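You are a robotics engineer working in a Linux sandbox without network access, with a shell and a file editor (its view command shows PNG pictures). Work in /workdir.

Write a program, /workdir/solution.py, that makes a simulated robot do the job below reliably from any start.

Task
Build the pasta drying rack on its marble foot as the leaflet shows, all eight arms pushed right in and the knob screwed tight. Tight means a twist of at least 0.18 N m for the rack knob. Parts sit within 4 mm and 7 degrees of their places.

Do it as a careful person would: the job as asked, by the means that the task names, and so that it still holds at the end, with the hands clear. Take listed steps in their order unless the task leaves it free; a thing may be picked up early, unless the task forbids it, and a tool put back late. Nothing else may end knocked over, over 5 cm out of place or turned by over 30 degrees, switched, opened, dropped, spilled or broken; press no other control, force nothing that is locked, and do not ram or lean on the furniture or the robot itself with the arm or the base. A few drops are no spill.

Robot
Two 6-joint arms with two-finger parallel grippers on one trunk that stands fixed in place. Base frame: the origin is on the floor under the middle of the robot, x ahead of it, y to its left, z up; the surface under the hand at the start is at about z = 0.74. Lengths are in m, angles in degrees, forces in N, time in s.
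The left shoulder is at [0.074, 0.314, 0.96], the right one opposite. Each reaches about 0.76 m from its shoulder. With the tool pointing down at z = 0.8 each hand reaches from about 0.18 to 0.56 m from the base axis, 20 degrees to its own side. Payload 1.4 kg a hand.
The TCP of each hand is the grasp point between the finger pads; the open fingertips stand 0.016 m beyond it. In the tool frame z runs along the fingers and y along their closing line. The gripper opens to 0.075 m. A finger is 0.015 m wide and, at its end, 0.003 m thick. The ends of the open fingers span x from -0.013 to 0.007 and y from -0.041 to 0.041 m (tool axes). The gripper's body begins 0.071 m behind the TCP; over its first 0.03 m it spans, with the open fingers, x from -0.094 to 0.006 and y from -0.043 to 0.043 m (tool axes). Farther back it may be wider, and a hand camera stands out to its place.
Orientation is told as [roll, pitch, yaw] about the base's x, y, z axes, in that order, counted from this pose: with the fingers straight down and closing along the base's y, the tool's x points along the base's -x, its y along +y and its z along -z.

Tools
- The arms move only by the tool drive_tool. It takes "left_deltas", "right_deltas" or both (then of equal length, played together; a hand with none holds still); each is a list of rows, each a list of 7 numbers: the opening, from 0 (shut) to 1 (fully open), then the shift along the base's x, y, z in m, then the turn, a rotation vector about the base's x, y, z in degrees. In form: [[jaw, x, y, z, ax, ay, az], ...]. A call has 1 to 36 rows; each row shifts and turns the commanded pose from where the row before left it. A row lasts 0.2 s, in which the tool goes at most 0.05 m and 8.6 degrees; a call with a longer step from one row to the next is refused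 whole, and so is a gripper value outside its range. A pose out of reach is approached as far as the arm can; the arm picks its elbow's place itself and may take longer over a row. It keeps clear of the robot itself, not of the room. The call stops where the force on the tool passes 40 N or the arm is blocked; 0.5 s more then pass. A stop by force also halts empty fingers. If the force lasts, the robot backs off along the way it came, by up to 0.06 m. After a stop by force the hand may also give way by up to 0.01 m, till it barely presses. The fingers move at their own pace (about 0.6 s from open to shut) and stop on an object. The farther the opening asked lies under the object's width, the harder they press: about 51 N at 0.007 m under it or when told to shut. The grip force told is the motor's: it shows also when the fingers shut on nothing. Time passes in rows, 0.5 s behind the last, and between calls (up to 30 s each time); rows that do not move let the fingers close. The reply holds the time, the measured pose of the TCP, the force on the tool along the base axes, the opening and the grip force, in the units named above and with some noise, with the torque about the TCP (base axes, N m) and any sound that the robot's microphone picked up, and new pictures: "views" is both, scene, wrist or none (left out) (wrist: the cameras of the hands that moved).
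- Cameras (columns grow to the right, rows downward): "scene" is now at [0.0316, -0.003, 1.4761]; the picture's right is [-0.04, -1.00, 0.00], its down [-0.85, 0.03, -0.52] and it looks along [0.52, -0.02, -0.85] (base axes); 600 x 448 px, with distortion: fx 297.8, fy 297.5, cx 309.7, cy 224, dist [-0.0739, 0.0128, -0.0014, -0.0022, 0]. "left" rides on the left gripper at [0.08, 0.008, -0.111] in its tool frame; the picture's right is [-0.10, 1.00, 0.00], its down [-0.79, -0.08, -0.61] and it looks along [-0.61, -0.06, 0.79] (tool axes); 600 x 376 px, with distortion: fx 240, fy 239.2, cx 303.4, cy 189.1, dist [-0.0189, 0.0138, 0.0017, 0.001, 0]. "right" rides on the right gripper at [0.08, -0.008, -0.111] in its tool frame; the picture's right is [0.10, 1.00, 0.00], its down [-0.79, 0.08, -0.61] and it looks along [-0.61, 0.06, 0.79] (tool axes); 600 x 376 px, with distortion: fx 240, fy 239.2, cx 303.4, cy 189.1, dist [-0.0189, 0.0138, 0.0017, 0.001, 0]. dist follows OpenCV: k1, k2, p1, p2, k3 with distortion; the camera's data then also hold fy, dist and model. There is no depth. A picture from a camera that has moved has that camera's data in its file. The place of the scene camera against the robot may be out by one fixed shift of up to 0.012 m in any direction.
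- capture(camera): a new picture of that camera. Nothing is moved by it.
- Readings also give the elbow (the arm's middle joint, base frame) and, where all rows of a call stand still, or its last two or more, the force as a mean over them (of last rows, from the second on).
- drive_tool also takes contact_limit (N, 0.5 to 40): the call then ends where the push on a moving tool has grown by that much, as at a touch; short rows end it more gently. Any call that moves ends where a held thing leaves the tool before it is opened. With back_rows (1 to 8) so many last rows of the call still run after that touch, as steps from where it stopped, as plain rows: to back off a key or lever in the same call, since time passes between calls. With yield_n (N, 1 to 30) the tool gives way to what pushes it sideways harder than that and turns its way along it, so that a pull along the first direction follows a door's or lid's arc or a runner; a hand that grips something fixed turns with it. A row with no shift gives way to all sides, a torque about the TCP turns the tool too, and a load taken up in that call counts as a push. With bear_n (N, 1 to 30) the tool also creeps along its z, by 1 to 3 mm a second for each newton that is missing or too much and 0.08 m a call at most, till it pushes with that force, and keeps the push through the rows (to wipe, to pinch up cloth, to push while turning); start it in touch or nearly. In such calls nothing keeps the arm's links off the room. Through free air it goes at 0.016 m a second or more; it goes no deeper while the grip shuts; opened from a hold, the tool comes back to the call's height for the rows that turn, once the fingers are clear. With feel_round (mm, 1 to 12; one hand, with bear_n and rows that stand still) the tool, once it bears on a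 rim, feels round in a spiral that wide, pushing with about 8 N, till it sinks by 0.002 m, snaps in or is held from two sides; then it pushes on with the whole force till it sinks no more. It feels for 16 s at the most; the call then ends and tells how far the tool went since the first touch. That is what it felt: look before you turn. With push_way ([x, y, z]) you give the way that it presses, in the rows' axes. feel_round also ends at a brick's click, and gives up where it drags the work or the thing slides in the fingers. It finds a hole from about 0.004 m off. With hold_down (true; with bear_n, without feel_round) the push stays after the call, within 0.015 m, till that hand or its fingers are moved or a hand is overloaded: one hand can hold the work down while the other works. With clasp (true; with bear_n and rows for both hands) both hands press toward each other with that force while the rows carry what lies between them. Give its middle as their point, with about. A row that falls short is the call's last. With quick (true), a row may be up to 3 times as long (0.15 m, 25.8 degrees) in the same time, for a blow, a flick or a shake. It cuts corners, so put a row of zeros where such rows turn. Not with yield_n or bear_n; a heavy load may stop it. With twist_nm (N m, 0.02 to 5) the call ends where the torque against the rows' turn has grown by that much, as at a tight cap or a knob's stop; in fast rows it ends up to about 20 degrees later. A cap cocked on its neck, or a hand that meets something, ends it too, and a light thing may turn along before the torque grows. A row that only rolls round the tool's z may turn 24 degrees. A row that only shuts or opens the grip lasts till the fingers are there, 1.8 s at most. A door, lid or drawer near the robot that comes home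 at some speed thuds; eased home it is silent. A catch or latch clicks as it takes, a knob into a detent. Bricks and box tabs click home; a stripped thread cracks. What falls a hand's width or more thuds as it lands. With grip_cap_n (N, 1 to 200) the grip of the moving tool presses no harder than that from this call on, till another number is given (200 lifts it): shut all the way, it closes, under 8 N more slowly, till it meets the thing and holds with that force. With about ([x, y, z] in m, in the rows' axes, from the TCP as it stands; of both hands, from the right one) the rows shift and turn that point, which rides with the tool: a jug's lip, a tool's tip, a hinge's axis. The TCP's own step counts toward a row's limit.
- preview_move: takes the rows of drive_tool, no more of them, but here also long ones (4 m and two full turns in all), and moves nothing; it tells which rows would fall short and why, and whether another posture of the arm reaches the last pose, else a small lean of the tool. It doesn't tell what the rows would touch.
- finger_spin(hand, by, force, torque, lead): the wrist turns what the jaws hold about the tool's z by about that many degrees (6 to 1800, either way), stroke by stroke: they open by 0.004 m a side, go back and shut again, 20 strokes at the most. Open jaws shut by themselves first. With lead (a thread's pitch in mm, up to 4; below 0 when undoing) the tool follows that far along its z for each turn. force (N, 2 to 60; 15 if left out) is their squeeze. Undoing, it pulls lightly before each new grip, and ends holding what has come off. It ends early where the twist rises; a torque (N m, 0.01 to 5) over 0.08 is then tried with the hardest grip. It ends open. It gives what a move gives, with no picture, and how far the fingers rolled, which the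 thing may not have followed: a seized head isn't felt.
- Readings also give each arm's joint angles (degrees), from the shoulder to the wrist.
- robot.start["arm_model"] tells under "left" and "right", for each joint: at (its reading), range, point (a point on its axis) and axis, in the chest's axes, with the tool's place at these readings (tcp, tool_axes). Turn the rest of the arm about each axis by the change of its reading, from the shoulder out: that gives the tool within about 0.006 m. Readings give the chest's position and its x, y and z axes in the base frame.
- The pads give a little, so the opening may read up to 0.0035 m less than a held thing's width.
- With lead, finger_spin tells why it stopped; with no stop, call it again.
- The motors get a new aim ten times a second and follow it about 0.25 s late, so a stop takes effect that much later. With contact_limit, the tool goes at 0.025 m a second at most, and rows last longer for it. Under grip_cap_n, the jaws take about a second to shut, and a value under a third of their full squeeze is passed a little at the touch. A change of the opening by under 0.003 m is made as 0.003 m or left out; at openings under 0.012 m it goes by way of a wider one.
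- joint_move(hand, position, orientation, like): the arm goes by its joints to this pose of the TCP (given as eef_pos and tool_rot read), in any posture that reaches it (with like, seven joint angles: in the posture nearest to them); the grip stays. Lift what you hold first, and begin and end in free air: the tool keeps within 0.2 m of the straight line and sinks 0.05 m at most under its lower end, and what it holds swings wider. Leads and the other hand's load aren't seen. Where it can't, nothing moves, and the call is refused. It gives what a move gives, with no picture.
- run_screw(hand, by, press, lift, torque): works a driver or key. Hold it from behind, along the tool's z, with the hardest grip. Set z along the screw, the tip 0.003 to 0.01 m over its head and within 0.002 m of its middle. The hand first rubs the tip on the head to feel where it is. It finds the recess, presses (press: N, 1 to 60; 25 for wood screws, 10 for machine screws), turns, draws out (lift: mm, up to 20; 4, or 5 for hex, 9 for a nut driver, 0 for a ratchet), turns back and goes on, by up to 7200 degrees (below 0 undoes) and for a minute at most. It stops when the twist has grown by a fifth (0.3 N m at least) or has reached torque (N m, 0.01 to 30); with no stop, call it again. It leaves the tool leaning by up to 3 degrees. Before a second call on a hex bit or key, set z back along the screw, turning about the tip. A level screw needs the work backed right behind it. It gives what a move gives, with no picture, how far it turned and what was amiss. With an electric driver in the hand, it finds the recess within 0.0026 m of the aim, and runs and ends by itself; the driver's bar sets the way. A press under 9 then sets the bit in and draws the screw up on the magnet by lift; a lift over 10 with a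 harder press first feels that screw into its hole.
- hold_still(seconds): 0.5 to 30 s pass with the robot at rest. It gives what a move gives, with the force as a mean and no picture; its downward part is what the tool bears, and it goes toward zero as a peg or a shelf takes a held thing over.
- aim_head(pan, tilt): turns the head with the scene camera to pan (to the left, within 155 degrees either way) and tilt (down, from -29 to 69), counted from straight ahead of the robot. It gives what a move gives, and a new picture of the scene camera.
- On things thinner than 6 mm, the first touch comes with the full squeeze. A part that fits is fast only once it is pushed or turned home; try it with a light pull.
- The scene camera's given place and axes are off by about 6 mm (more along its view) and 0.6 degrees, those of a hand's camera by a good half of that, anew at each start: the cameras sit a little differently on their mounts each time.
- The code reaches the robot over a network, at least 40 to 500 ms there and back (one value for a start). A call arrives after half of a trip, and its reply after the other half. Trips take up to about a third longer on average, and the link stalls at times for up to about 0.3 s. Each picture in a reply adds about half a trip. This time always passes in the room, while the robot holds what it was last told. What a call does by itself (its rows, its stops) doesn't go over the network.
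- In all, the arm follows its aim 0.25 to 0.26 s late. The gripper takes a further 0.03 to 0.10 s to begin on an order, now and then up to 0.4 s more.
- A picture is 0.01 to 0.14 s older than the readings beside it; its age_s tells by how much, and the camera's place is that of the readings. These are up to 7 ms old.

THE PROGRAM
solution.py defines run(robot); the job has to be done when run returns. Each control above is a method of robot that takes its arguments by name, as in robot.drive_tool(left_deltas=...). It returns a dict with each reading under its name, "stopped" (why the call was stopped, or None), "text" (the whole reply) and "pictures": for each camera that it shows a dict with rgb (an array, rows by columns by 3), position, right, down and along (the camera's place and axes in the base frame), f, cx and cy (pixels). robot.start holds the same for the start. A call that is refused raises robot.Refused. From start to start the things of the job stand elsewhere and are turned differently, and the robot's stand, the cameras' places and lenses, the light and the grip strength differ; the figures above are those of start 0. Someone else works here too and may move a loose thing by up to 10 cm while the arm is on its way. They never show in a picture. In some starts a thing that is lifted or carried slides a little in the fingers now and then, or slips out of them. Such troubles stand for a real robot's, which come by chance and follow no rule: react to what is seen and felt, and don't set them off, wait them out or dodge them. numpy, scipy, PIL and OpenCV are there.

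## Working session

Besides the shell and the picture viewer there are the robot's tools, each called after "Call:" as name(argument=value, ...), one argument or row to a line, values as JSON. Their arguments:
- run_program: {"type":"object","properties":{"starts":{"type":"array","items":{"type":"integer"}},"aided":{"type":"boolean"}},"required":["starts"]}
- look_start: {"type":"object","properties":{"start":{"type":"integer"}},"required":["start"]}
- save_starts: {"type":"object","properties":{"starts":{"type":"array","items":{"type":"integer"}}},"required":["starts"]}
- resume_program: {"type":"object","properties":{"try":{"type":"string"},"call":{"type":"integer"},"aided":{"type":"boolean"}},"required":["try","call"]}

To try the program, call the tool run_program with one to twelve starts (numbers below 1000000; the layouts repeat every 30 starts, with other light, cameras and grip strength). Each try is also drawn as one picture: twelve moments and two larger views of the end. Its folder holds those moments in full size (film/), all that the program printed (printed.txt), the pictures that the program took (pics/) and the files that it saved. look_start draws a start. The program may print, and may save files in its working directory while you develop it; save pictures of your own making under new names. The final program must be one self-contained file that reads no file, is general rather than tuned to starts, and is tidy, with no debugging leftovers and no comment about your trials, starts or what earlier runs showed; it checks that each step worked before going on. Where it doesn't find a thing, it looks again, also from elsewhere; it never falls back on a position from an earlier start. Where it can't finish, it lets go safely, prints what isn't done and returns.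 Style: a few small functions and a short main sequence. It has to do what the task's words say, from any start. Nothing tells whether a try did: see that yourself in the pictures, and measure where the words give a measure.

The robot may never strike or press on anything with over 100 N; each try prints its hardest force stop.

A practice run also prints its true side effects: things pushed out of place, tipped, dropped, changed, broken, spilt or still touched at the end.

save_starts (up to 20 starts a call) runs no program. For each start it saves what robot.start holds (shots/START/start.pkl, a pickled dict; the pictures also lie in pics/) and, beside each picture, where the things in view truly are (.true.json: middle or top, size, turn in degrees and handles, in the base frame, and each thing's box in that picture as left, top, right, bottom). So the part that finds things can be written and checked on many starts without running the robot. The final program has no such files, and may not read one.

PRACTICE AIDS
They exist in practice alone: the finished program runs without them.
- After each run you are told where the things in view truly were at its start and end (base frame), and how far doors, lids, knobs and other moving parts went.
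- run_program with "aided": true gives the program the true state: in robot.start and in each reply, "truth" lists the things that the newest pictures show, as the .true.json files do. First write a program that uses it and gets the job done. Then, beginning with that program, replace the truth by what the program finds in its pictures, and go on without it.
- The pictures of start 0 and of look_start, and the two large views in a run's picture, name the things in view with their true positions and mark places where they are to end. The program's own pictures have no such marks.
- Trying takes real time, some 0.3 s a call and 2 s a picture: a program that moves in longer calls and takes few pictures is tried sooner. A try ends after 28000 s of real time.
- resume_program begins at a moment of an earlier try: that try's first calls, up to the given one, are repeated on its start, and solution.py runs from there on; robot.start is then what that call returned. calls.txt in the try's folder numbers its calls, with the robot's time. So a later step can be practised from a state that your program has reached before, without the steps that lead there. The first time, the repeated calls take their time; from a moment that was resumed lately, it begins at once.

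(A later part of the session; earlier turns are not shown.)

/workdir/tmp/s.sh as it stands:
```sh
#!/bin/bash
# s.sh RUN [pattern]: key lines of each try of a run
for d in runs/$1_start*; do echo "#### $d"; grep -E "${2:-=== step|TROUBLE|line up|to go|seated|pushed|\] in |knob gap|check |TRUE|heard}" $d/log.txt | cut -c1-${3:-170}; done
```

Call:
run_program(
  starts=[137,148,221,229,238,219],
  aided=true,
)

```text
start 137: the program ran to its end; ended at 1445 s after 777 calls; force stops 0; side effects: none; picture: runs/033_start137/film.png
truly, at the start (base frame, m): marble foot middle [0.486, -0.157, 0.766], turned -55.0 degrees; rack post middle [0.5, -0.405, 0.772], turned -90.0 degrees; light hub middle [0.625, -0.56, 0.763], turned 50.0 degrees; rack arm middle [0.387, 0.131, 0.764], turned -92.0 degrees; rack arm middle [0.423, 0.129, 0.764], turned -92.0 degrees; rack arm middle [0.463, 0.128, 0.764], turned -92.0 degrees; rack arm middle [0.501, 0.126, 0.764], turned -92.0 degrees; dark hub middle [0.366, -0.571, 0.763], turned 82.0 degrees; rack arm middle [0.539, 0.124, 0.764], turned -92.0 degrees; rack arm middle [0.577, 0.123, 0.764], turned -92.0 degrees; rack arm middle [0.615, 0.121, 0.764], turned -92.0 degrees; rack arm middle [0.653, 0.12, 0.764], turned -92.0 degrees; wooden spacer middle [0.52, -0.475, 0.768], turned -142.0 degrees; wooden washer middle [0.46, -0.54, 0.76], turned 90.0 degrees; rack knob middle [0.381, -0.335, 0.755], turned 57.0 degrees; hub board middle [0.5, -0.48, 0.753], turned -90.0 degrees
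truly, at the end (base frame, m): marble foot middle [0.456, -0.119, 0.766], turned 156.0 degrees; rack post middle [0.456, -0.119, 0.906], turned 155.0 degrees; light hub middle [0.455, -0.119, 0.942], turned -26.0 degrees; rack arm middle [0.539, -0.163, 0.938], turned 152.0 degrees; rack arm middle [0.412, -0.203, 0.938], turned 62.0 degrees; rack arm middle [0.371, -0.081, 0.939], turned -24.0 degrees; rack arm middle [0.495, -0.035, 0.939], turned -115.0 degrees; dark hub middle [0.456, -0.119, 1.012], turned 61.0 degrees; rack arm middle [0.545, -0.096, 1.009], turned -166.0 degrees; rack arm middle [0.479, -0.214, 1.006], turned 103.0 degrees; rack arm middle [0.363, -0.146, 1.007], turned 17.0 degrees; rack arm middle [0.427, -0.031, 1.009], turned -71.0 degrees; wooden spacer middle [0.456, -0.119, 0.977], turned 159.0 degrees; wooden washer middle [0.455, -0.119, 1.031], turned 128.0 degrees; rack knob middle [0.456, -0.119, 1.05], turned 52.0 degrees; hub board middle [0.5, -0.48, 0.753], turned -90.0 degrees
done

start 148: the program ran to its end; ended at 1308 s after 775 calls; force stops 0; side effects: none; picture: runs/033_start148/film.png
truly, at the start (base frame, m): marble foot middle [0.495, -0.003, 0.766], turned -84.0 degrees; rack post middle [0.497, -0.326, 0.772], turned -94.0 degrees; light hub middle [0.774, -0.323, 0.755], turned -54.0 degrees; rack arm middle [0.375, 0.211, 0.764], turned -79.0 degrees; rack arm middle [0.41, 0.218, 0.764], turned -79.0 degrees; rack arm middle [0.45, 0.226, 0.764], turned -79.0 degrees; rack arm middle [0.487, 0.234, 0.764], turned -79.0 degrees; dark hub middle [0.523, -0.473, 0.763], turned -94.0 degrees; rack arm middle [0.524, 0.241, 0.764], turned -79.0 degrees; rack arm middle [0.561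, 0.249, 0.764], turned -79.0 degrees; rack arm middle [0.599, 0.256, 0.764], turned -79.0 degrees; rack arm middle [0.636, 0.263, 0.764], turned -79.0 degrees; wooden spacer middle [0.496, -0.246, 0.76], turned 174.0 degrees; wooden washer middle [0.449, -0.458, 0.76], turned 86.0 degrees; rack knob middle [0.352, -0.439, 0.763], turned 109.0 degrees; hub board middle [0.492, -0.4, 0.753], turned -94.0 degrees
truly, at the end (base frame, m): marble foot middle [0.446, -0.071, 0.766], turned 163.0 degrees; rack post middle [0.446, -0.071, 0.906], turned 162.0 degrees; light hub middle [0.446, -0.071, 0.942], turned -109.0 degrees; rack arm middle [0.366, -0.116, 1.009], turned 30.0 degrees; rack arm middle [0.534, -0.101, 0.939], turned 161.0 degrees; rack arm middle [0.404, 0.011, 1.009], turned -63.0 degrees; rack arm middle [0.417, -0.159, 0.939], turned 72.0 degrees; dark hub middle [0.446, -0.071, 1.012], turned -107.0 degrees; rack arm middle [0.358, -0.042, 0.939], turned -18.0 degrees; rack arm middle [0.476, 0.017, 0.939], turned -109.0 degrees; rack arm middle [0.527, -0.025, 1.009], turned -150.0 degrees; rack arm middle [0.491, -0.152, 1.009], turned 119.0 degrees; wooden spacer middle [0.446, -0.071, 0.977], turned 69.0 degrees; wooden washer middle [0.446, -0.071, 1.031], turned -174.0 degrees; rack knob middle [0.446, -0.071, 1.05], turned -133.0 degrees; hub board middle [0.492, -0.4, 0.753], turned -94.0 degrees
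done

start 221: the program ran to its end; ended at 1607 s after 895 calls; force stops 0; side effects: none; picture: runs/033_start221/film.png
truly, at the start (base frame, m): marble foot middle [0.561, -0.04, 0.766], turned -52.0 degrees; rack post middle [0.5, -0.255, 0.772], turned -90.0 degrees; light hub middle [0.753, -0.361, 0.755], turned -35.0 degrees; rack arm middle [0.368, 0.26, 0.764], turned -81.0 degrees; rack arm middle [0.403, 0.265, 0.764], turned -81.0 degrees; rack arm middle [0.443, 0.271, 0.764], turned -81.0 degrees; rack arm middle [0.481, 0.277, 0.764], turned -81.0 degrees; dark hub middle [0.535, -0.4, 0.763], turned -90.0 degrees; rack arm middle [0.518, 0.283, 0.764], turned -81.0 degrees; rack arm middle [0.556, 0.289, 0.764], turned -81.0 degrees; rack arm middle [0.593, 0.294, 0.764], turned -81.0 degrees; rack arm middle [0.631, 0.3, 0.764], turned -81.0 degrees; wooden spacer middle [0.479, -0.202, 0.764], turned -69.0 degrees; wooden washer middle [0.46, -0.39, 0.76], turned 90.0 degrees; rack knob middle [0.326, -0.341, 0.759], turned 5.0 degrees; hub board middle [0.5, -0.33, 0.753], turned -90.0 degrees
truly, at the end (base frame, m): marble foot middle [0.456, -0.035, 0.766], turned 160.0 degrees; rack post middle [0.456, -0.035, 0.906], turned 159.0 degrees; light hub middle [0.456, -0.035, 0.942], turned -110.0 degrees; rack arm middle [0.543, -0.067, 0.939], turned 160.0 degrees; rack arm middle [0.424, -0.122, 0.939], turned 70.0 degrees; rack arm middle [0.368, -0.004, 0.939], turned -19.0 degrees; rack arm middle [0.487, 0.052, 0.939], turned -109.0 degrees; dark hub middle [0.456, -0.035, 1.012], turned 158.0 degrees; rack arm middle [0.54, 0.004, 1.009], turned -154.0 degrees; rack arm middle [0.492, -0.124, 1.008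], turned 111.0 degrees; rack arm middle [0.372, -0.074, 1.009], turned 25.0 degrees; rack arm middle [0.42, 0.05, 1.009], turned -67.0 degrees; wooden spacer middle [0.457, -0.035, 0.977], turned 147.0 degrees; wooden washer middle [0.456, -0.035, 1.031], turned -142.0 degrees; rack knob middle [0.456, -0.035, 1.05], turned 24.0 degrees
done

start 229: the program ran to its end; ended at 206 s after 90 calls; force stops 0; side effects: pasta post is still touched; picture: runs/033_start229/film.png
truly, at the start (base frame, m): marble foot middle [0.487, 0.049, 0.766], turned -126.0 degrees; rack post middle [0.5, -0.205, 0.772], turned -90.0 degrees; light hub middle [0.776, -0.368, 0.755], turned 127.0 degrees; rack arm middle [0.362, 0.34, 0.764], turned -93.0 degrees; rack arm middle [0.398, 0.338, 0.764], turned -93.0 degrees; rack arm middle [0.438, 0.336, 0.764], turned -93.0 degrees; rack arm middle [0.476, 0.334, 0.764], turned -93.0 degrees; dark hub middle [0.535, -0.35, 0.763], turned -90.0 degrees; rack arm middle [0.514, 0.332, 0.764], turned -93.0 degrees; rack arm middle [0.552, 0.33, 0.764], turned -93.0 degrees; rack arm middle [0.59, 0.328, 0.764], turned -93.0 degrees; rack arm middle [0.628, 0.326, 0.764], turned -93.0 degrees; wooden spacer middle [0.569, -0.14, 0.76], turned 147.0 degrees; wooden washer middle [0.46, -0.34, 0.76], turned 90.0 degrees; rack knob middle [0.329, -0.298, 0.76], turned -60.0 degrees; arm board middle [0.494, 0.333, 0.751], turned -93.0 degrees
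truly, at the end (base frame, m): marble foot middle [0.437, -0.026, 0.766], turned -143.0 degrees; rack post middle [0.501, -0.204, 0.839], turned -90.0 degrees; light hub middle [0.776, -0.368, 0.755], turned 127.0 degrees; rack arm middle [0.362, 0.34, 0.764], turned -93.0 degrees; rack arm middle [0.398, 0.338, 0.764], turned -93.0 degrees; rack arm middle [0.438, 0.336, 0.764], turned -93.0 degrees; rack arm middle [0.476, 0.334, 0.764], turned -93.0 degrees; dark hub middle [0.535, -0.35, 0.763], turned -90.0 degrees; wooden spacer middle [0.569, -0.14, 0.76], turned 147.0 degrees; wooden washer middle [0.46, -0.34, 0.76], turned 90.0 degrees; rack knob middle [0.328, -0.298, 0.76], turned -60.0 degrees; hub board middle [0.5, -0.28, 0.753], turned -90.0 degrees; arm board middle [0.494, 0.333, 0.751], turned -93.0 degrees; leaflet middle [0.838, 0.16, 0.873], turned -74.0 degrees
EXC Trouble('the right arm has no way to reach there')

start 238: the program ran to its end; ended at 1547 s after 894 calls; force stops 0; side effects: none; picture: runs/033_start238/film.png
truly, at the start (base frame, m): marble foot middle [0.495, -0.003, 0.766], turned -84.0 degrees; rack post middle [0.497, -0.326, 0.772], turned -94.0 degrees; light hub middle [0.774, -0.323, 0.755], turned -54.0 degrees; rack arm middle [0.375, 0.211, 0.764], turned -79.0 degrees; rack arm middle [0.41, 0.218, 0.764], turned -79.0 degrees; rack arm middle [0.45, 0.226, 0.764], turned -79.0 degrees; rack arm middle [0.487, 0.234, 0.764], turned -79.0 degrees; dark hub middle [0.523, -0.473, 0.763], turned -94.0 degrees; rack arm middle [0.524, 0.241, 0.764], turned -79.0 degrees; rack arm middle [0.561, 0.249, 0.764], turned -79.0 degrees; rack arm middle [0.599, 0.256, 0.764], turned -79.0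 degrees; rack arm middle [0.636, 0.263, 0.764], turned -79.0 degrees; wooden spacer middle [0.496, -0.246, 0.76], turned 174.0 degrees; wooden washer middle [0.449, -0.458, 0.76], turned 86.0 degrees; rack knob middle [0.352, -0.439, 0.763], turned 109.0 degrees; hub board middle [0.492, -0.4, 0.753], turned -94.0 degrees
truly, at the end (base frame, m): marble foot middle [0.454, -0.071, 0.766], turned 164.0 degrees; rack post middle [0.454, -0.07, 0.906], turned 162.0 degrees; light hub middle [0.454, -0.071, 0.942], turned -111.0 degrees; rack arm middle [0.541, -0.105, 0.939], turned 158.0 degrees; rack arm middle [0.42, -0.159, 0.938], turned 69.0 degrees; rack arm middle [0.368, -0.037, 0.939], turned -21.0 degrees; rack arm middle [0.487, 0.016, 0.939], turned -110.0 degrees; dark hub middle [0.455, -0.07, 1.012], turned 159.0 degrees; rack arm middle [0.54, -0.033, 1.009], turned -156.0 degrees; rack arm middle [0.49, -0.159, 1.008], turned 111.0 degrees; rack arm middle [0.368, -0.114, 1.007], turned 28.0 degrees; rack arm middle [0.415, 0.013, 1.009], turned -64.0 degrees; wooden spacer middle [0.455, -0.07, 0.977], turned 62.0 degrees; wooden washer middle [0.454, -0.071, 1.031], turned 170.0 degrees; rack knob middle [0.454, -0.07, 1.05], turned -131.0 degrees; hub board middle [0.492, -0.4, 0.753], turned -94.0 degrees
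done

start 219: the program ran to its end; ended at 1329 s after 750 calls; force stops 0; side effects: none; picture: runs/033_start219/film.png
truly, at the start (base frame, m): marble foot middle [0.525, -0.034, 0.766], turned 117.0 degrees; rack post middle [0.477, -0.27, 0.772], turned -91.0 degrees; light hub middle [0.754, -0.356, 0.755], turned -80.0 degrees; rack arm middle [0.375, 0.183, 0.764], turned -77.0 degrees; rack arm middle [0.409, 0.191, 0.764], turned -77.0 degrees; rack arm middle [0.449, 0.2, 0.764], turned -77.0 degrees; rack arm middle [0.486, 0.209, 0.764], turned -77.0 degrees; dark hub middle [0.511, -0.416, 0.763], turned -91.0 degrees; rack arm middle [0.523, 0.218, 0.764], turned -77.0 degrees; rack arm middle [0.56, 0.226, 0.764], turned -77.0 degrees; rack arm middle [0.597, 0.235, 0.764], turned -77.0 degrees; rack arm middle [0.634, 0.244, 0.764], turned -77.0 degrees; wooden spacer middle [0.422, -0.328, 0.768], turned 129.0 degrees; wooden washer middle [0.436, -0.405, 0.76], turned 89.0 degrees; rack knob middle [0.333, -0.408, 0.763], turned 144.0 degrees; hub board middle [0.477, -0.345, 0.753], turned -91.0 degrees
truly, at the end (base frame, m): marble foot middle [0.455, -0.053, 0.766], turned -16.0 degrees; rack post middle [0.455, -0.053, 0.906], turned 163.0 degrees; light hub middle [0.455, -0.053, 0.942], turned 162.0 degrees; rack arm middle [0.543, -0.083, 0.939], turned 161.0 degrees; rack arm middle [0.425, -0.142, 0.938], turned 71.0 degrees; rack arm middle [0.366, -0.027, 0.939], turned -16.0 degrees; rack arm middle [0.485, 0.034, 0.939], turned -110.0 degrees; dark hub middle [0.455, -0.053, 1.012], turned 159.0 degrees; rack arm middle [0.54, -0.018, 1.009], turned -158.0 degrees; rack arm middle [0.494,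 -0.138, 1.008], turned 115.0 degrees; rack arm middle [0.37, -0.093, 1.008], turned 25.0 degrees; rack arm middle [0.415, 0.03, 1.009], turned -64.0 degrees; wooden spacer middle [0.455, -0.052, 0.977], turned 78.0 degrees; wooden washer middle [0.454, -0.054, 1.031], turned 174.0 degrees; rack knob middle [0.455, -0.053, 1.05], turned -96.0 degrees; hub board middle [0.477, -0.345, 0.753], turned -91.0 degrees
done
```

```bash
cd /workdir; cat tmp/mem.log | awk '{print $1,$4,$8}' | tr '\n' ';'; echo; tmp/s.sh 033 'TROUBLE|check |TRUE|knob gap|heard|thud' 260
```

```text
05:23:08 367 3617;05:24:08 351 3633;05:25:08 755 3229;05:26:08 1308 2676;05:27:08 1217 2766;05:28:08 1231 2752;05:29:08 1108 2875;05:30:08 1094 2889;05:31:08 1095 2889;05:32:08 1047 2937;05:33:08 1081 2903;05:34:08 1069 2915;05:35:08 1097 2887;05:36:08 1101 2883;05:37:08 1093 2891;05:38:08 1096 2888;05:39:08 1081 2903;05:40:08 1099 2885;05:41:08 1089 2895;05:42:08 1099 2884;05:43:08 1113 2871;05:44:08 1111 2872;05:45:08 1097 2886;05:46:08 1116 2868;05:47:08 1122 2862;05:48:08 1118 2866;05:49:08 1116 2868;05:50:08 1128 2855;05:51:08 1121 2863;05:52:08 1000 2984;05:53:08 815 3169;05:54:08 798 3185;05:55:08 672 3312;05:56:08 545 3439;05:57:08 383 3601;
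#### runs/033_start137
[96 258s] TROUBLE Lost('the light hub is not where it was') ['slip_on', 'bring_over_post', 'take', 'close_in', 'confirm']
[749 1379s] TROUBLE Lost('the rack knob is not where it was') ['tighten_knob']
[772 1427s] knob gap -0.0001417400765527481
[772 1427s] === step 11 the last check of the arms
[776 1444s] check -0.1
[776 1444s] check -1.1
[776 1444s] check -0.7
[776 1444s] check -1.8
[776 1444s] check -0.1
[776 1444s] check 0.7
[776 1444s] check -0.1
[776 1444s] check -0.1
[777 1444s] TRUE ['l r94.9 dz-4', 'l r94.5 dz-4', 'l r92.2 dz-3', 'l r93.1 dz-3', 'd r92.0 dz-3', 'd r97.9 dz-6', 'd r97.0 dz-5', 'd r92.7 dz-3'] [('marble foot', [0.456, -0.119, 0.766], 0, 156.0), ('rack post', [0.456, -0.119, 0.906], 0, 155.0), ('light hub',
#### runs/033_start148
[121 271s] TROUBLE Lost('the rack arm is not where it was') ['fit_arms', 'fit_dowel', 'take_dowel', 'take', 'close_in', 'confirm']
[183 357s] TROUBLE Lost('the rack arm is not where it was') ['fit_arms', 'fit_dowel', 'take_dowel', 'take', 'close_in', 'confirm']
[561 873s] TROUBLE Lost('the rack arm is not where it was') ['fit_arms', 'fit_dowel', 'take_dowel', 'take', 'close_in', 'confirm']
[565 883s] TROUBLE Lost('the rack arm is not where it was') ['fit_arms', 'fit_dowel', 'take_dowel', 'take', 'close_in', 'confirm']
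[770 1291s] knob gap -0.0001419080568621882
[770 1291s] === step 11 the last check of the arms
[774 1308s] check -0.4
[774 1308s] check -0.0
[774 1308s] check -1.1
[774 1308s] check 1.3
[774 1308s] check 0.5
[774 1308s] check 0.6
[774 1308s] check -0.3
[774 1308s] check -0.6
[775 1308s] TRUE ['d r91.8 dz-3', 'l r93.0 dz-3', 'd r92.2 dz-3', 'l r92.7 dz-3', 'l r92.7 dz-3', 'l r93.0 dz-3', 'd r93.2 dz-3', 'd r92.7 dz-3'] [('marble foot', [0.446, -0.071, 0.766], 0, 163.0), ('rack post', [0.446, -0.071, 0.906], 0, 162.0), ('light hub',
#### runs/033_start219
[514 852s] TROUBLE Lost('the rack arm is not where it was') ['fit_arms', 'fit_dowel', 'take_dowel', 'take', 'close_in', 'confirm']
[745 1311s] knob gap -4.666228652677046e-06
[745 1311s] === step 11 the last check of the arms
[749 1328s] check -0.8
[749 1328s] check -0.5
[749 1328s] check -1.0
[749 1328s] check -0.7
[749 1328s] check -1.0
[749 1328s] check -0.1
[749 1328s] check 0.4
[749 1328s] check -1.9
[750 1328s] TRUE ['l r93.0 dz-3', 'l r94.0 dz-4', 'l r92.8 dz-3', 'l r92.1 dz-3', 'd r92.0 dz-3', 'd r93.6 dz-4', 'd r94.0 dz-4', 'd r92.2 dz-3'] [('marble foot', [0.455, -0.053, 0.766], 0, -16.0), ('rack post', [0.455, -0.053, 0.906], 0, 163.0), ('light hub',
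#### runs/033_start221
[106 253s] TROUBLE Trouble('the rack post caught on the way in') ['fit_post', 'lead_in']
[140 318s] TROUBLE Trouble('the rack post caught on the way in') ['fit_post', 'lead_in']
[890 1588s] knob gap -0.0006594004936858293
[890 1588s] === step 11 the last check of the arms
[894 1606s] check -0.1
[894 1606s] check 0.2
[894 1606s] check -0.2
[894 1606s] check 1.4
[894 1606s] check -0.4
[894 1606s] check 0.3
[894 1606s] check 0.3
[894 1606s] check -1.1
[895 1606s] TRUE ['l r92.7 dz-3', 'l r92.7 dz-3', 'l r93.3 dz-3', 'l r92.4 dz-3', 'd r92.7 dz-3', 'd r96.1 dz-4', 'd r92.7 dz-3', 'd r92.4 dz-3'] [('marble foot', [0.456, -0.035, 0.766], 0, 160.0), ('rack post', [0.456, -0.035, 0.906], 0, 159.0), ('light hub',
#### runs/033_start229
[60 152s] TROUBLE OutOfReach('the right arm has no way to reach there') ['fit_post', 'best_seat', 'cheapest']
[60 152s] TROUBLE OutOfReach('the right arm has no way to reach there') ['fit_post', 'best_seat', 'cheapest']
[60 152s] TROUBLE OutOfReach('the right arm has no way to reach there') ['fit_post', 'best_seat', 'cheapest']
[75 179s] TROUBLE OutOfReach('the right arm has no way to reach there') ['fit_post', 'best_seat', 'cheapest']
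[75 179s] TROUBLE OutOfReach('the right arm has no way to reach there') ['fit_post', 'best_seat', 'cheapest']
[75 179s] TROUBLE OutOfReach('the right arm has no way to reach there') ['fit_post', 'best_seat', 'cheapest']
[90 206s] TROUBLE OutOfReach('the right arm has no way to reach there') ['fit_post', 'best_seat', 'cheapest']
#### runs/033_start238
[82 208s] TROUBLE Trouble('the rack post caught on the way in') ['fit_post', 'lead_in']
[889 1529s] knob gap -0.00013476886244521633
[889 1529s] === step 11 the last check of the arms
[893 1546s] check -0.1
[893 1546s] check -0.9
[893 1546s] check -0.9
[893 1546s] check -0.5
[893 1546s] check -0.1
[893 1546s] check -0.1
[893 1546s] check 0.2
[893 1546s] check 0.1
[894 1546s] TRUE ['l r93.5 dz-3', 'l r94.4 dz-4', 'l r92.5 dz-3', 'l r93.1 dz-3', 'd r92.8 dz-3', 'd r95.7 dz-4', 'd r97.6 dz-5', 'd r92.2 dz-3'] [('marble foot', [0.454, -0.071, 0.766], 0, 164.0), ('rack post', [0.454, -0.07, 0.906], 0, 162.0), ('light hub', 
```

```bash
cd /workdir && ls runs/033_start137 | head -30; ls runs/033_start137/pics | tail -5; tmp/s.sh 033 '=== step|\] in |pushed|to go' 120 | sed -n 1,75p
```

```text
calls.txt
cp_0.pkl
cp_1.pkl
cp_10.pkl
cp_11.pkl
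cp_2.pkl
cp_3.pkl
cp_4.pkl
cp_5.pkl
cp_6.pkl
cp_7.pkl
cp_8.pkl
cp_9.pkl
film
film.png
log.txt
m
pics
printed.txt
raw.pkl
solution.py
827_right.png
832_scene.json
832_scene.png
833_scene.json
833_scene.png
#### runs/033_start137
[0 0s] === step 0 finding the parts
[35 122s] === step 1 placing the foot
[49 148s] === step 2 the post
[86 237s] to go 0.02 (19.5 0.4)
[91 242s] === step 3 the light hub
[122 305s] to go 0.045 (44.7 1.1)
[126 309s] === step 4 the lower arms
[180 382s] to go 0.005 (5.2 0.4)
[181 385s] pushed (-7.3 1.3)
[185 388s] in (0.2 0.5 3.9)
[231 462s] to go 0.005 (3.2 1.1)
[232 464s] pushed (-7.3 1.1)
[236 467s] in (-0.1 0.5 3.6)
[282 540s] to go 0.005 (2.9 1.1)
[283 542s] pushed (-6.5 0.7)
[287 546s] in (0.0 0.5 4.0)
[333 620s] to go 0.005 (3.6 0.5)
[334 622s] pushed (-6.3 0.4)
[338 625s] in (0.4 1.0 3.3)
[338 625s] === step 5 the spacer
[364 670s] to go 0.009000000000000001 (10.1 0.3)
[368 674s] === step 6 the dark hub
[394 719s] to go 0.001 (0.9 1.3)
[398 723s] === step 7 the upper arms
[433 774s] to go 0.005 (3.4 1.6)
[434 777s] pushed (-6.3 1.1)
[438 780s] in (0.9 0.6 4.1)
[477 846s] to go 0.005 (6.4 1.2)
[478 849s] pushed (-8.0 0.7)
[482 852s] in (0.3 2.5 3.9)
[536 934s] to go 0.005 (5.8 2.6)
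[537 937s] pushed (-7.5 0.8)
[541 940s] in (0.6 0.2 3.0)
[580 1008s] to go 0.005 (4.8 1.0)
[581 1010s] pushed (-7.6 0.9)
[585 1014s] in (0.7 1.1 3.3)
[585 1014s] === step 8 the washer
[627 1069s] to go 0.008499999999999962 (8.5 1.2)
[631 1073s] === step 9 the knob
[657 1115s] to go -0.003 (-0.3 0.9)
[661 1119s] === step 10 tightening the knob
[772 1427s] === step 11 the last check of the arms
#### runs/033_start148
[0 0s] === step 0 finding the parts
[33 107s] === step 1 placing the foot
[48 133s] === step 2 the post
[81 199s] to go 0.02 (24.9 1.1)
[86 203s] === step 3 the light hub
[113 257s] to go 0.017 (16.9 0.8)
[117 260s] === step 4 the lower arms
[159 327s] to go 0.005 (3.2 1.0)
[160 329s] pushed (-7.3 1.2)
[164 332s] in (1.8 0.4 3.5)
[175 343s] pushed (-6.3 0.9)
[179 346s] in (1.5 0.8 3.2)
[221 417s] to go 0.005 (3.2 1.4)
[222 419s] pushed (-6.7 1.7)
[226 422s] in (0.1 1.0 3.6)
[280 494s] to go 0.005 (2.2 1.8)
[281 496s] pushed (-7.9 2.0)
[285 499s] in (1.3 0.7 4.3)
[340 574s] to go 0.005 (3.7 1.5)
[341 576s] pushed (-6.9 1.3)
[345 579s] in (1.8 -0.2 3.4)
[356 590s] pushed (-6.7 0.4)
[360 594s] in (0.5 -0.3 3.5)
[360 594s] === step 5 the spacer
[394 639s] to go 0.009000000000000001 (11.9 0.5)
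[398 642s] === step 6 the dark hub
[425 680s] to go 0.001 (1.7 2.2)
[429 683s] === step 7 the upper arms
[457 724s] to go 0.005 (3.6 1.0)
[458 727s] pushed (-7.8 0.4)
[462 729s] in (0.5 0.5 3.3)
```

View /workdir/runs/033_start137/film.png

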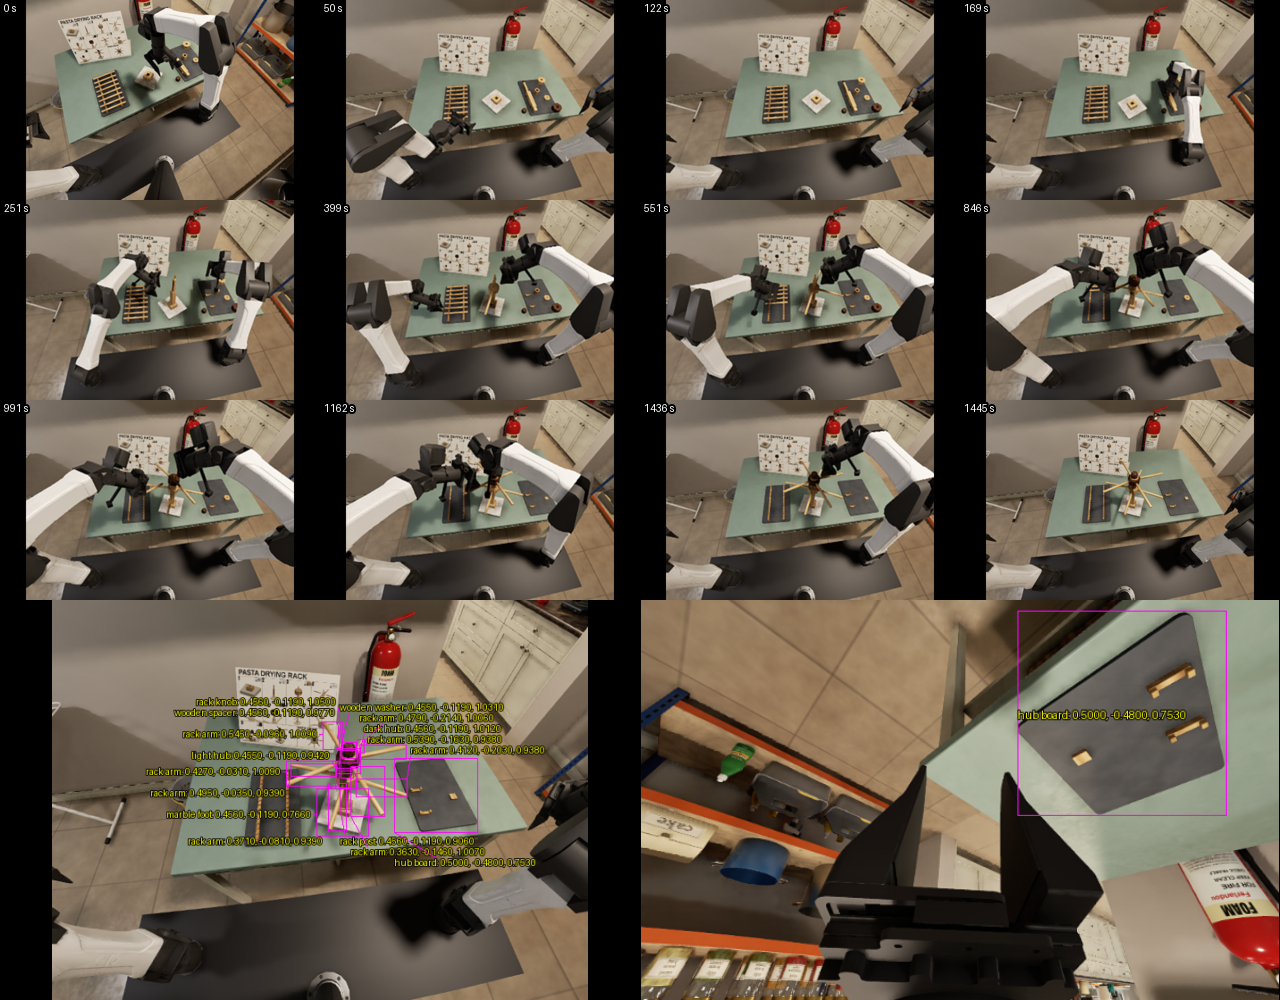

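```bash
cd /workdir && grep -nE "^\[(47[5-9]|48[0-2]|53[4-9]|54[01]|77[0-9]) " runs/033_start137/log.txt | cut -c1-200; cat runs/033_start137/pics/832_scene.json | head -c 600
```

```text
1072:[475 840s]     L 4r (2.1 -5.3 -0.0 | -0.1 -0.0 0.2) -> (393.5 3.6 1022.8) F[-3.39, 3.03, -1.84] T[-0.01, -0.04, -0.04] gap 0.0106    
1073:[476 846s]     L 27r (3.5 -10.1 -0.1 | -0.2 -0.0 -0.2) -> (398.2 -4.6 1022.5) F[1.67, -1.06, 0.43] T[0.0, -0.01, -0.01] gap 0.0106    
1074:[477 846s] #707 right sees marble foot: None q0.00 n0 |x|0.0 step (0.0 0.0 0.0 | 0.0 0.0 0.0) est-true (-1.0 -4.0 0.0) yaw -26.0 tilt 0
1075:[477 846s] #708 right sees rack post: True q0.69 n32 |x|0.1 step (0.3 0.0 -0.0 | 0.0 0.0 0.1) est-true (-0.1 -4.0 0.8) yaw -24.0 tilt 0
1076:[477 846s] #709 right sees light hub: True q0.77 n39 |x|0.2 step (-0.1 0.0 -0.0 | -0.0 0.0 0.5) est-true (0.0 -3.9 0.6) yaw 157.0 tilt 0
1077:[477 846s] #710 right sees wooden spacer: True q0.72 n30 |x|0.3 step (-0.1 -0.1 0.0 | -0.2 -0.1 0.2) est-true (0.5 -4.1 1.2) yaw -16.0 tilt 0
1078:[477 846s] #711 right sees dark hub: True q0.91 n188 |x|1.5 step (0.1 -0.1 0.1 | 0.4 -0.8 -2.6) est-true (0.1 -3.2 0.9) yaw -114.0 tilt 2
1079:[477 846s] #712 right sees rack arm: True q0.98 n84 |x|0.3 step (0.0 -0.2 -0.6 | 0.1 0.0 -0.0) est-true (1.0 -2.2 -0.1) yaw -66.0 tilt 16
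1080:[477 846s] to go 0.005 (6.4 1.2)
1081:[478 849s]     L 7r (7.8 -12.3 1.1 | 0.6 -0.9 -2.1) -> (405.5 -17.2 1023.4) F[-3.99, 3.71, -1.16] T[-0.01, 0.0, -0.02] gap 0.0106    
1082:[478 849s] pushed (-8.0 0.7)
1083:[479 850s]     L 1r (0.0 0.0 0.0 | 0.0 0.0 0.0) -> (405.6 -16.8 1023.7) F[0.71, 0.19, 0.56] T[0.04, 0.03, -0.02] gap 0.0296    
1084:[480 852s]     L 6r (-16.5 40.1 41.3 | 0.1 -0.0 -0.0) -> (391.4 21.8 1064.1) F[0.29, -1.09, -1.79] T[0.0, -0.01, 0.05] gap 0.0296    
1085:[481 852s] #713 right sees dark hub: True q0.89 n197 |x|1.6 step (-0.4 0.0 0.2 | -1.3 -0.5 -2.4) est-true (0.8 -3.2 0.1) yaw -116.0 tilt 2
1086:[481 852s] #714 right sees rack arm: True q0.77 n16 |x|1.1 step (-2.9 -0.0 -0.6 | -0.5 -0.0 1.3) est-true (0.4 -2.3 0.4) yaw -69.0 tilt 12
1087:[481 852s] #715 right sees rack arm: True q0.98 n101 |x|0.3 step (0.1 0.4 -0.1 | -0.1 -0.0 0.0) est-true (0.6 -1.9 0.4) yaw -69.0 tilt 12
1088:[482 852s] #716 left sees dark hub: True q0.85 n113 |x|1.4 step (2.2 0.9 0.7 | -0.2 -0.3 0.1) est-true (1.2 -2.9 0.0) yaw -116.0 tilt 2
1089:[482 852s] #717 left sees rack arm: True q0.80 n77 |x|1.1 step (-0.2 -0.9 0.1 | 0.2 0.1 0.8) est-true (1.1 -2.5 0.3) yaw -69.0 tilt 12
1090:[482 852s] in (0.3 2.5 3.9)
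1221:[534 928s]     L 4r (1.8 -3.7 -0.9 | 0.3 0.1 0.0) -> (400.7 4.7 1024.7) F[-3.51, 3.05, -2.39] T[-0.04, -0.04, -0.05] gap 0.0107    
1222:[535 934s]     L 27r (4.1 -10.8 0.0 | -0.2 -0.2 -0.3) -> (406.4 -4.8 1024.5) F[2.9, -1.98, 1.36] T[-0.03, -0.02, 0.02] gap 0.0107    
1223:[536 934s] #815 right sees marble foot: None q0.00 n0 |x|0.0 step (0.0 0.0 0.0 | 0.0 0.0 0.0) est-true (-0.5 -4.9 0.0) yaw 65.0 tilt 0
1224:[536 934s] #816 right sees rack post: True q0.72 n32 |x|0.2 step (0.5 0.4 0.0 | -0.0 0.0 0.1) est-true (0.2 -3.3 0.8) yaw 66.0 tilt 0
1225:[536 934s] #817 right sees light hub: True q0.92 n38 |x|0.5 step (-0.7 -0.3 -0.0 | 0.1 0.0 0.0) est-true (-0.5 -3.6 0.9) yaw -113.0 tilt 0
1226:[536 934s] #818 right sees wooden spacer: True q0.64 n26 |x|0.3 step (0.1 -0.2 0.0 | 0.0 0.0 0.0) est-true (-0.3 -4.0 1.4) yaw 74.0 tilt 0
1227:[536 934s] #819 right sees dark hub: True q0.91 n185 |x|1.0 step (-0.1 0.1 -0.2 | -0.7 0.3 -0.7) est-true (-1.0 -3.5 1.8) yaw -24.0 tilt 1
1228:[536 934s] #820 right sees rack arm: True q0.95 n79 |x|0.4 step (-0.2 0.2 -0.9 | 0.2 0.1 0.0) est-true (0.8 -1.9 -0.4) yaw -68.0 tilt 24
1229:[536 934s] to go 0.005 (5.8 2.6)
1230:[537 937s]     L 7r (4.5 -12.9 -0.3 | -1.1 0.1 -0.8) -> (409.9 -17.5 1024.5) F[-4.75, 3.25, -2.84] T[0.04, -0.02, 0.01] gap 0.0107    
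1231:[537 937s] pushed (-7.5 0.8)
1232:[538 939s]     L 1r (0.0 0.0 0.0 | 0.0 0.0 0.0) -> (409.7 -17.2 1024.4) F[0.84, -0.03, 0.39] T[0.03, 0.0, 0.0] gap 0.0297    
1233:[539 940s]     L 6r (-15.5 39.6 42.2 | 0.1 -0.0 -0.0) -> (393.9 21.8 1067.3) F[1.76, -1.21, -0.42] T[0.0, 0.06, 0.0] gap 0.0297    
1234:[540 940s] #821 right sees dark hub: True q0.93 n189 |x|1.2 step (-0.3 -0.2 -0.2 | -1.0 0.5 0.1) est-true (-1.3 -3.8 1.6) yaw -24.0 tilt 0
1235:[540 940s] #822 right sees rack arm: True q0.76 n16 |x|0.4 step (-0.4 0.4 0.7 | 0.4 0.2 0.1) est-true (0.2 -3.6 1.4) yaw -68.0 tilt 26
1236:[540 940s] #823 right sees rack arm: True q0.98 n102 |x|0.2 step (-0.1 0.2 -0.1 | -0.0 0.0 -0.2) est-true (0.1 -3.4 1.4) yaw -68.0 tilt 26
1237:[541 940s] #824 left sees dark hub: True q0.91 n112 |x|1.1 step (1.7 1.1 -0.1 | -0.1 -0.2 0.2) est-true (-0.9 -3.5 1.4) yaw -24.0 tilt 0
1238:[541 940s] #825 left sees rack arm: True q0.84 n73 |x|0.7 step (-0.1 0.2 -0.1 | 0.1 0.0 0.4) est-true (0.6 -3.1 1.1) yaw -68.0 tilt 26
1239:[541 940s] in (0.6 0.2 3.0)
1695:[770 1427s]     R 6r (-16.1 -48.2 28.9 | -0.4 -0.2 -0.2) -> (433.9 -161.2 1092.6) F[0.42, 0.41, -1.84] T[-0.05, -0.02, -0.01] gap 0.0452    
1696:[771 1427s] #1065 left sees dark hub: True q0.57 n119 |x|0.8 step (-0.3 -0.2 -0.2 | 0.0 0.0 -0.1) est-true (0.3 -1.9 0.8) yaw 61.0 tilt 0
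1697:[771 1427s] #1066 left sees wooden washer: True q0.60 n55 |x|0.2 step (-0.0 -0.0 -0.0 | 0.0 -0.0 0.0) est-true (1.3 -1.3 1.3) yaw 128.0 tilt 0
1698:[771 1427s] #1067 left sees rack knob: True q0.94 n35 |x|0.7 step (-0.3 -0.1 -0.5 | -0.1 0.1 -0.0) est-true (-0.1 -2.2 0.9) yaw 52.0 tilt 0
1699:[772 1427s] #1068 right sees dark hub: True q0.59 n142 |x|0.9 step (-1.4 0.5 0.6 | 0.1 0.1 -0.1) est-true (0.1 -1.9 0.9) yaw 61.0 tilt 0
1700:[772 1427s] #1069 right sees wooden washer: True q0.87 n65 |x|0.8 step (0.3 0.3 -0.4 | 0.1 -0.1 -0.0) est-true (1.1 -1.1 1.3) yaw 128.0 tilt 0
1701:[772 1427s] #1070 right sees rack knob: True q0.61 n59 |x|0.7 step (0.2 0.0 0.4 | 0.0 -0.0 0.1) est-true (-0.2 -2.1 1.2) yaw 52.0 tilt 0
1702:[772 1427s] knob gap -0.0001417400765527481
1703:[772 1427s] === checkpoint 10 call 772
1704:[772 1427s] === step 11 the last check of the arms
1705:[773 1436s]     L 36r (-190.1 571.1 -102.0 | 4.1 45.6 108.2) -> (207.1 561.5 988.8) F[0.6, 0.9, 1.0] T[0.0, -0.03, -0.02] gap 0.075    
1706:[774 1438s]     L 3r (-16.2 2.5 -0.5 | -0.9 1.1 2.8) -> (190.7 565.4 987.8) F[-1.11, -2.09, -1.63] T[0.04, -0.01, -0.01] gap 0.075    
1707:[775 1444s]     R 29r (-242.7 -409.0 -100.3 | -6.1 34.7 -118.6) -> (190.2 -570.0 993.1) F[1.22, -3.57, 1.55] T[0.0, 0.04, 0.03] gap 0.0452    
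1708:[776 1444s] #1071 scene sees marble foot: True q0.94 n146 |x|1.0 step (0.1 -1.4 -0.1 | 0.0 -0.0 0.4) est-true (-0.6 -3.1 0.0) yaw 156.0 tilt 0
1709:[776 1444s] #1072 scene sees rack post: True q0.75 n18 |x|0.1 step (0.0 -0.1 0.0 | 0.0 -0.0 -0.1) est-true (-0.2 -2.5 0.8) yaw 155.0 tilt 0
1710:[776 1444s] #1073 scene sees light hub: True q0.75 n61 |x|0.5 step (0.4 0.1 0.2 | 0.0 0.1 -0.1) est-true (1.0 -2.5 0.7) yaw -26.0 tilt 0
1711:[776 1444s] #1074 scene sees wooden spacer: True q0.88 n18 |x|0.3 step (0.0 0.2 0.0 | 0.0 0.0 0.0) est-true (0.6 -2.4 1.3) yaw 159.0 tilt 0
1712:[776 1444s] #1075 scene sees dark hub: True q0.67 n76 |x|0.4 step (0.2 0.0 0.2 | 0.0 0.1 -0.0) est-true (0.4 -2.1 1.0) yaw 61.0 tilt 0
1713:[776 1444s] #1076 scene sees wooden washer: True q0.59 n42 |x|0.3 step (0.0 -0.2 0.1 | 0.0 0.0 -0.0) est-true (1.4 -1.5 1.4) yaw 128.0 tilt 0
1714:[776 1444s] #1077 scene sees rack knob: True q0.83 n29 |x|0.7 step (0.2 0.1 0.3 | 0.0 0.0 0.0) est-true (0.2 -2.4 1.4) yaw 52.0 tilt 0
1715:[776 1444s] #1078 scene sees rack arm: None q0.03 n9 |x|0.2 step (-0.2 -0.4 -0.0 | -0.0 0.0 -0.3) est-true (2.3 7.2 0.8) yaw 152.0 tilt 12
1716:[776 1444s] #1079 scene sees rack arm: False q0.10 n14 |x|0.0 step (-0.0 -0.0 -0.0 | 0.0 0.0 -0.0) est-true (2.3 7.2 0.8) yaw 152.0 tilt 12
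1717:[776 1444s] check -0.1
1718:[776 1444s] #1080 scene sees rack arm: None q0.39 n9 |x|2.1 step (3.2 -2.0 2.4 | 1.6 -0.8 -2.7) est-true (-4.6 -1.2 -0.6) yaw -115.0 tilt 12
1719:[776 1444s] #1081 scene sees rack arm: True q0.85 n43 |x|2.2 step (3.3 -2.3 2.6 | 1.6 -0.8 -2.7) est-true (-1.4 -3.6 2.0) yaw -115.0 tilt 12
1720:[776 1444s] check -1.1
1721:[776 1444s] #1082 scene sees rack arm: None q0.35 n9 |x|0.9 step (1.4 1.4 0.4 | 0.2 0.3 -1.3) est-true (0.2 -5.5 0.3) yaw -24.0 tilt 12
1722:[776 1444s] #1083 scene sees rack arm: True q0.88 n51 |x|1.0 step (1.4 1.7 0.3 | 0.1 0.2 -1.4) est-true (1.5 -3.8 0.6) yaw -24.0 tilt 12
1723:[776 1444s] check -0.7
1724:[776 1444s] #1084 scene sees rack arm: None q0.45 n11 |x|1.8 step (-2.9 1.0 -2.1 | 1.5 -0.5 -2.2) est-true (8.8 -3.3 1.5) yaw 62.0 tilt 12
1725:[776 1444s] #1085 scene sees rack arm: True q0.87 n45 |x|2.8 step (-3.6 3.2 -3.5 | 2.5 -0.8 -3.3) est-true (5.3 0.1 -1.9) yaw 62.0 tilt 12
1726:[776 1444s] check -1.8
1727:[776 1444s] #1086 scene sees rack arm: None q0.30 n7 |x|0.3 step (-0.3 0.8 -0.3 | -0.1 0.2 0.4) est-true (-4.5 12.0 -0.5) yaw -166.0 tilt 12
1728:[776 1444s] #1087 scene sees rack arm: False q0.29 n43 |x|2.6 step (2.8 -6.2 2.5 | 0.6 -1.7 -2.9) est-true (-4.5 12.0 -0.5) yaw -166.0 tilt 12
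1729:[776 1444s] check -0.1
1730:[776 1444s] #1088 scene sees rack arm: None q0.25 n10 |x|0.8 step (0.3 1.8 0.1 | 0.0 0.0 -0.1) est-true (-9.4 -5.9 0.6) yaw -71.0 tilt 34
1731:[776 1444s] #1089 scene sees rack arm: False q0.24 n64 |x|0.7 step (0.7 1.3 0.1 | 0.0 0.0 -0.1) est-true (-9.4 -5.9 0.6) yaw -71.0 tilt 34
1732:[776 1444s] check 0.7
1733:[776 1444s] #1090 scene sees rack arm: None q0.00 n11 |x|0.0 step (-0.0 0.0 -0.0 | 0.0 -0.0 -0.0) est-true (9.4 -12.3 3.2) yaw 17.0 tilt 34
1734:[776 1444s] #1091 scene sees rack arm: False q0.26 n62 |x|2.1 step (-2.0 5.5 -1.3 | 0.4 -0.7 -1.6) est-true (9.4 -12.3 3.2) yaw 17.0 tilt 34
1735:[776 1444s] check -0.1
1736:[776 1444s] #1092 scene sees rack arm: None q0.00 n9 |x|0.0 step (-0.0 -0.0 -0.0 | 0.0 0.0 -0.0) est-true (14.6 8.8 3.3) yaw 103.0 tilt 12
1737:[776 1444s] #1093 scene sees rack arm: False q0.12 n50 |x|0.6 step (-1.4 -0.5 -0.5 | 0.3 0.2 -0.4) est-true (14.6 8.8 3.3) yaw 103.0 tilt 12
1738:[776 1444s] check -0.1
1739:[776 1444s] === checkpoint 11 call 776
1740:[777 1444s] TRUE ['l r94.9 dz-4', 'l r94.5 dz-4', 'l r92.2 dz-3', 'l r93.1 dz-3', 'd r92.0 dz-3', 'd r97.9 dz-6', 'd r97.0 dz-5', 'd r92.7 dz-3'] [('marble foot', [0.456, -0.119, 0.766], 0, 156.0
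{"position": [0.0341, -0.0113, 1.4795], "right": [-0.139, -0.9903, 0.0], "down": [-0.8217, 0.1154, -0.5581], "along": [0.5526, -0.0776, -0.8298], "f": 264.7, "cx": 309.7, "cy": 224.0, "fy": 264.4, "dist": [-0.0739, 0.0128, -0.0014, -0.0022, 0], "model": "radial", "age_s": 0.112}
```

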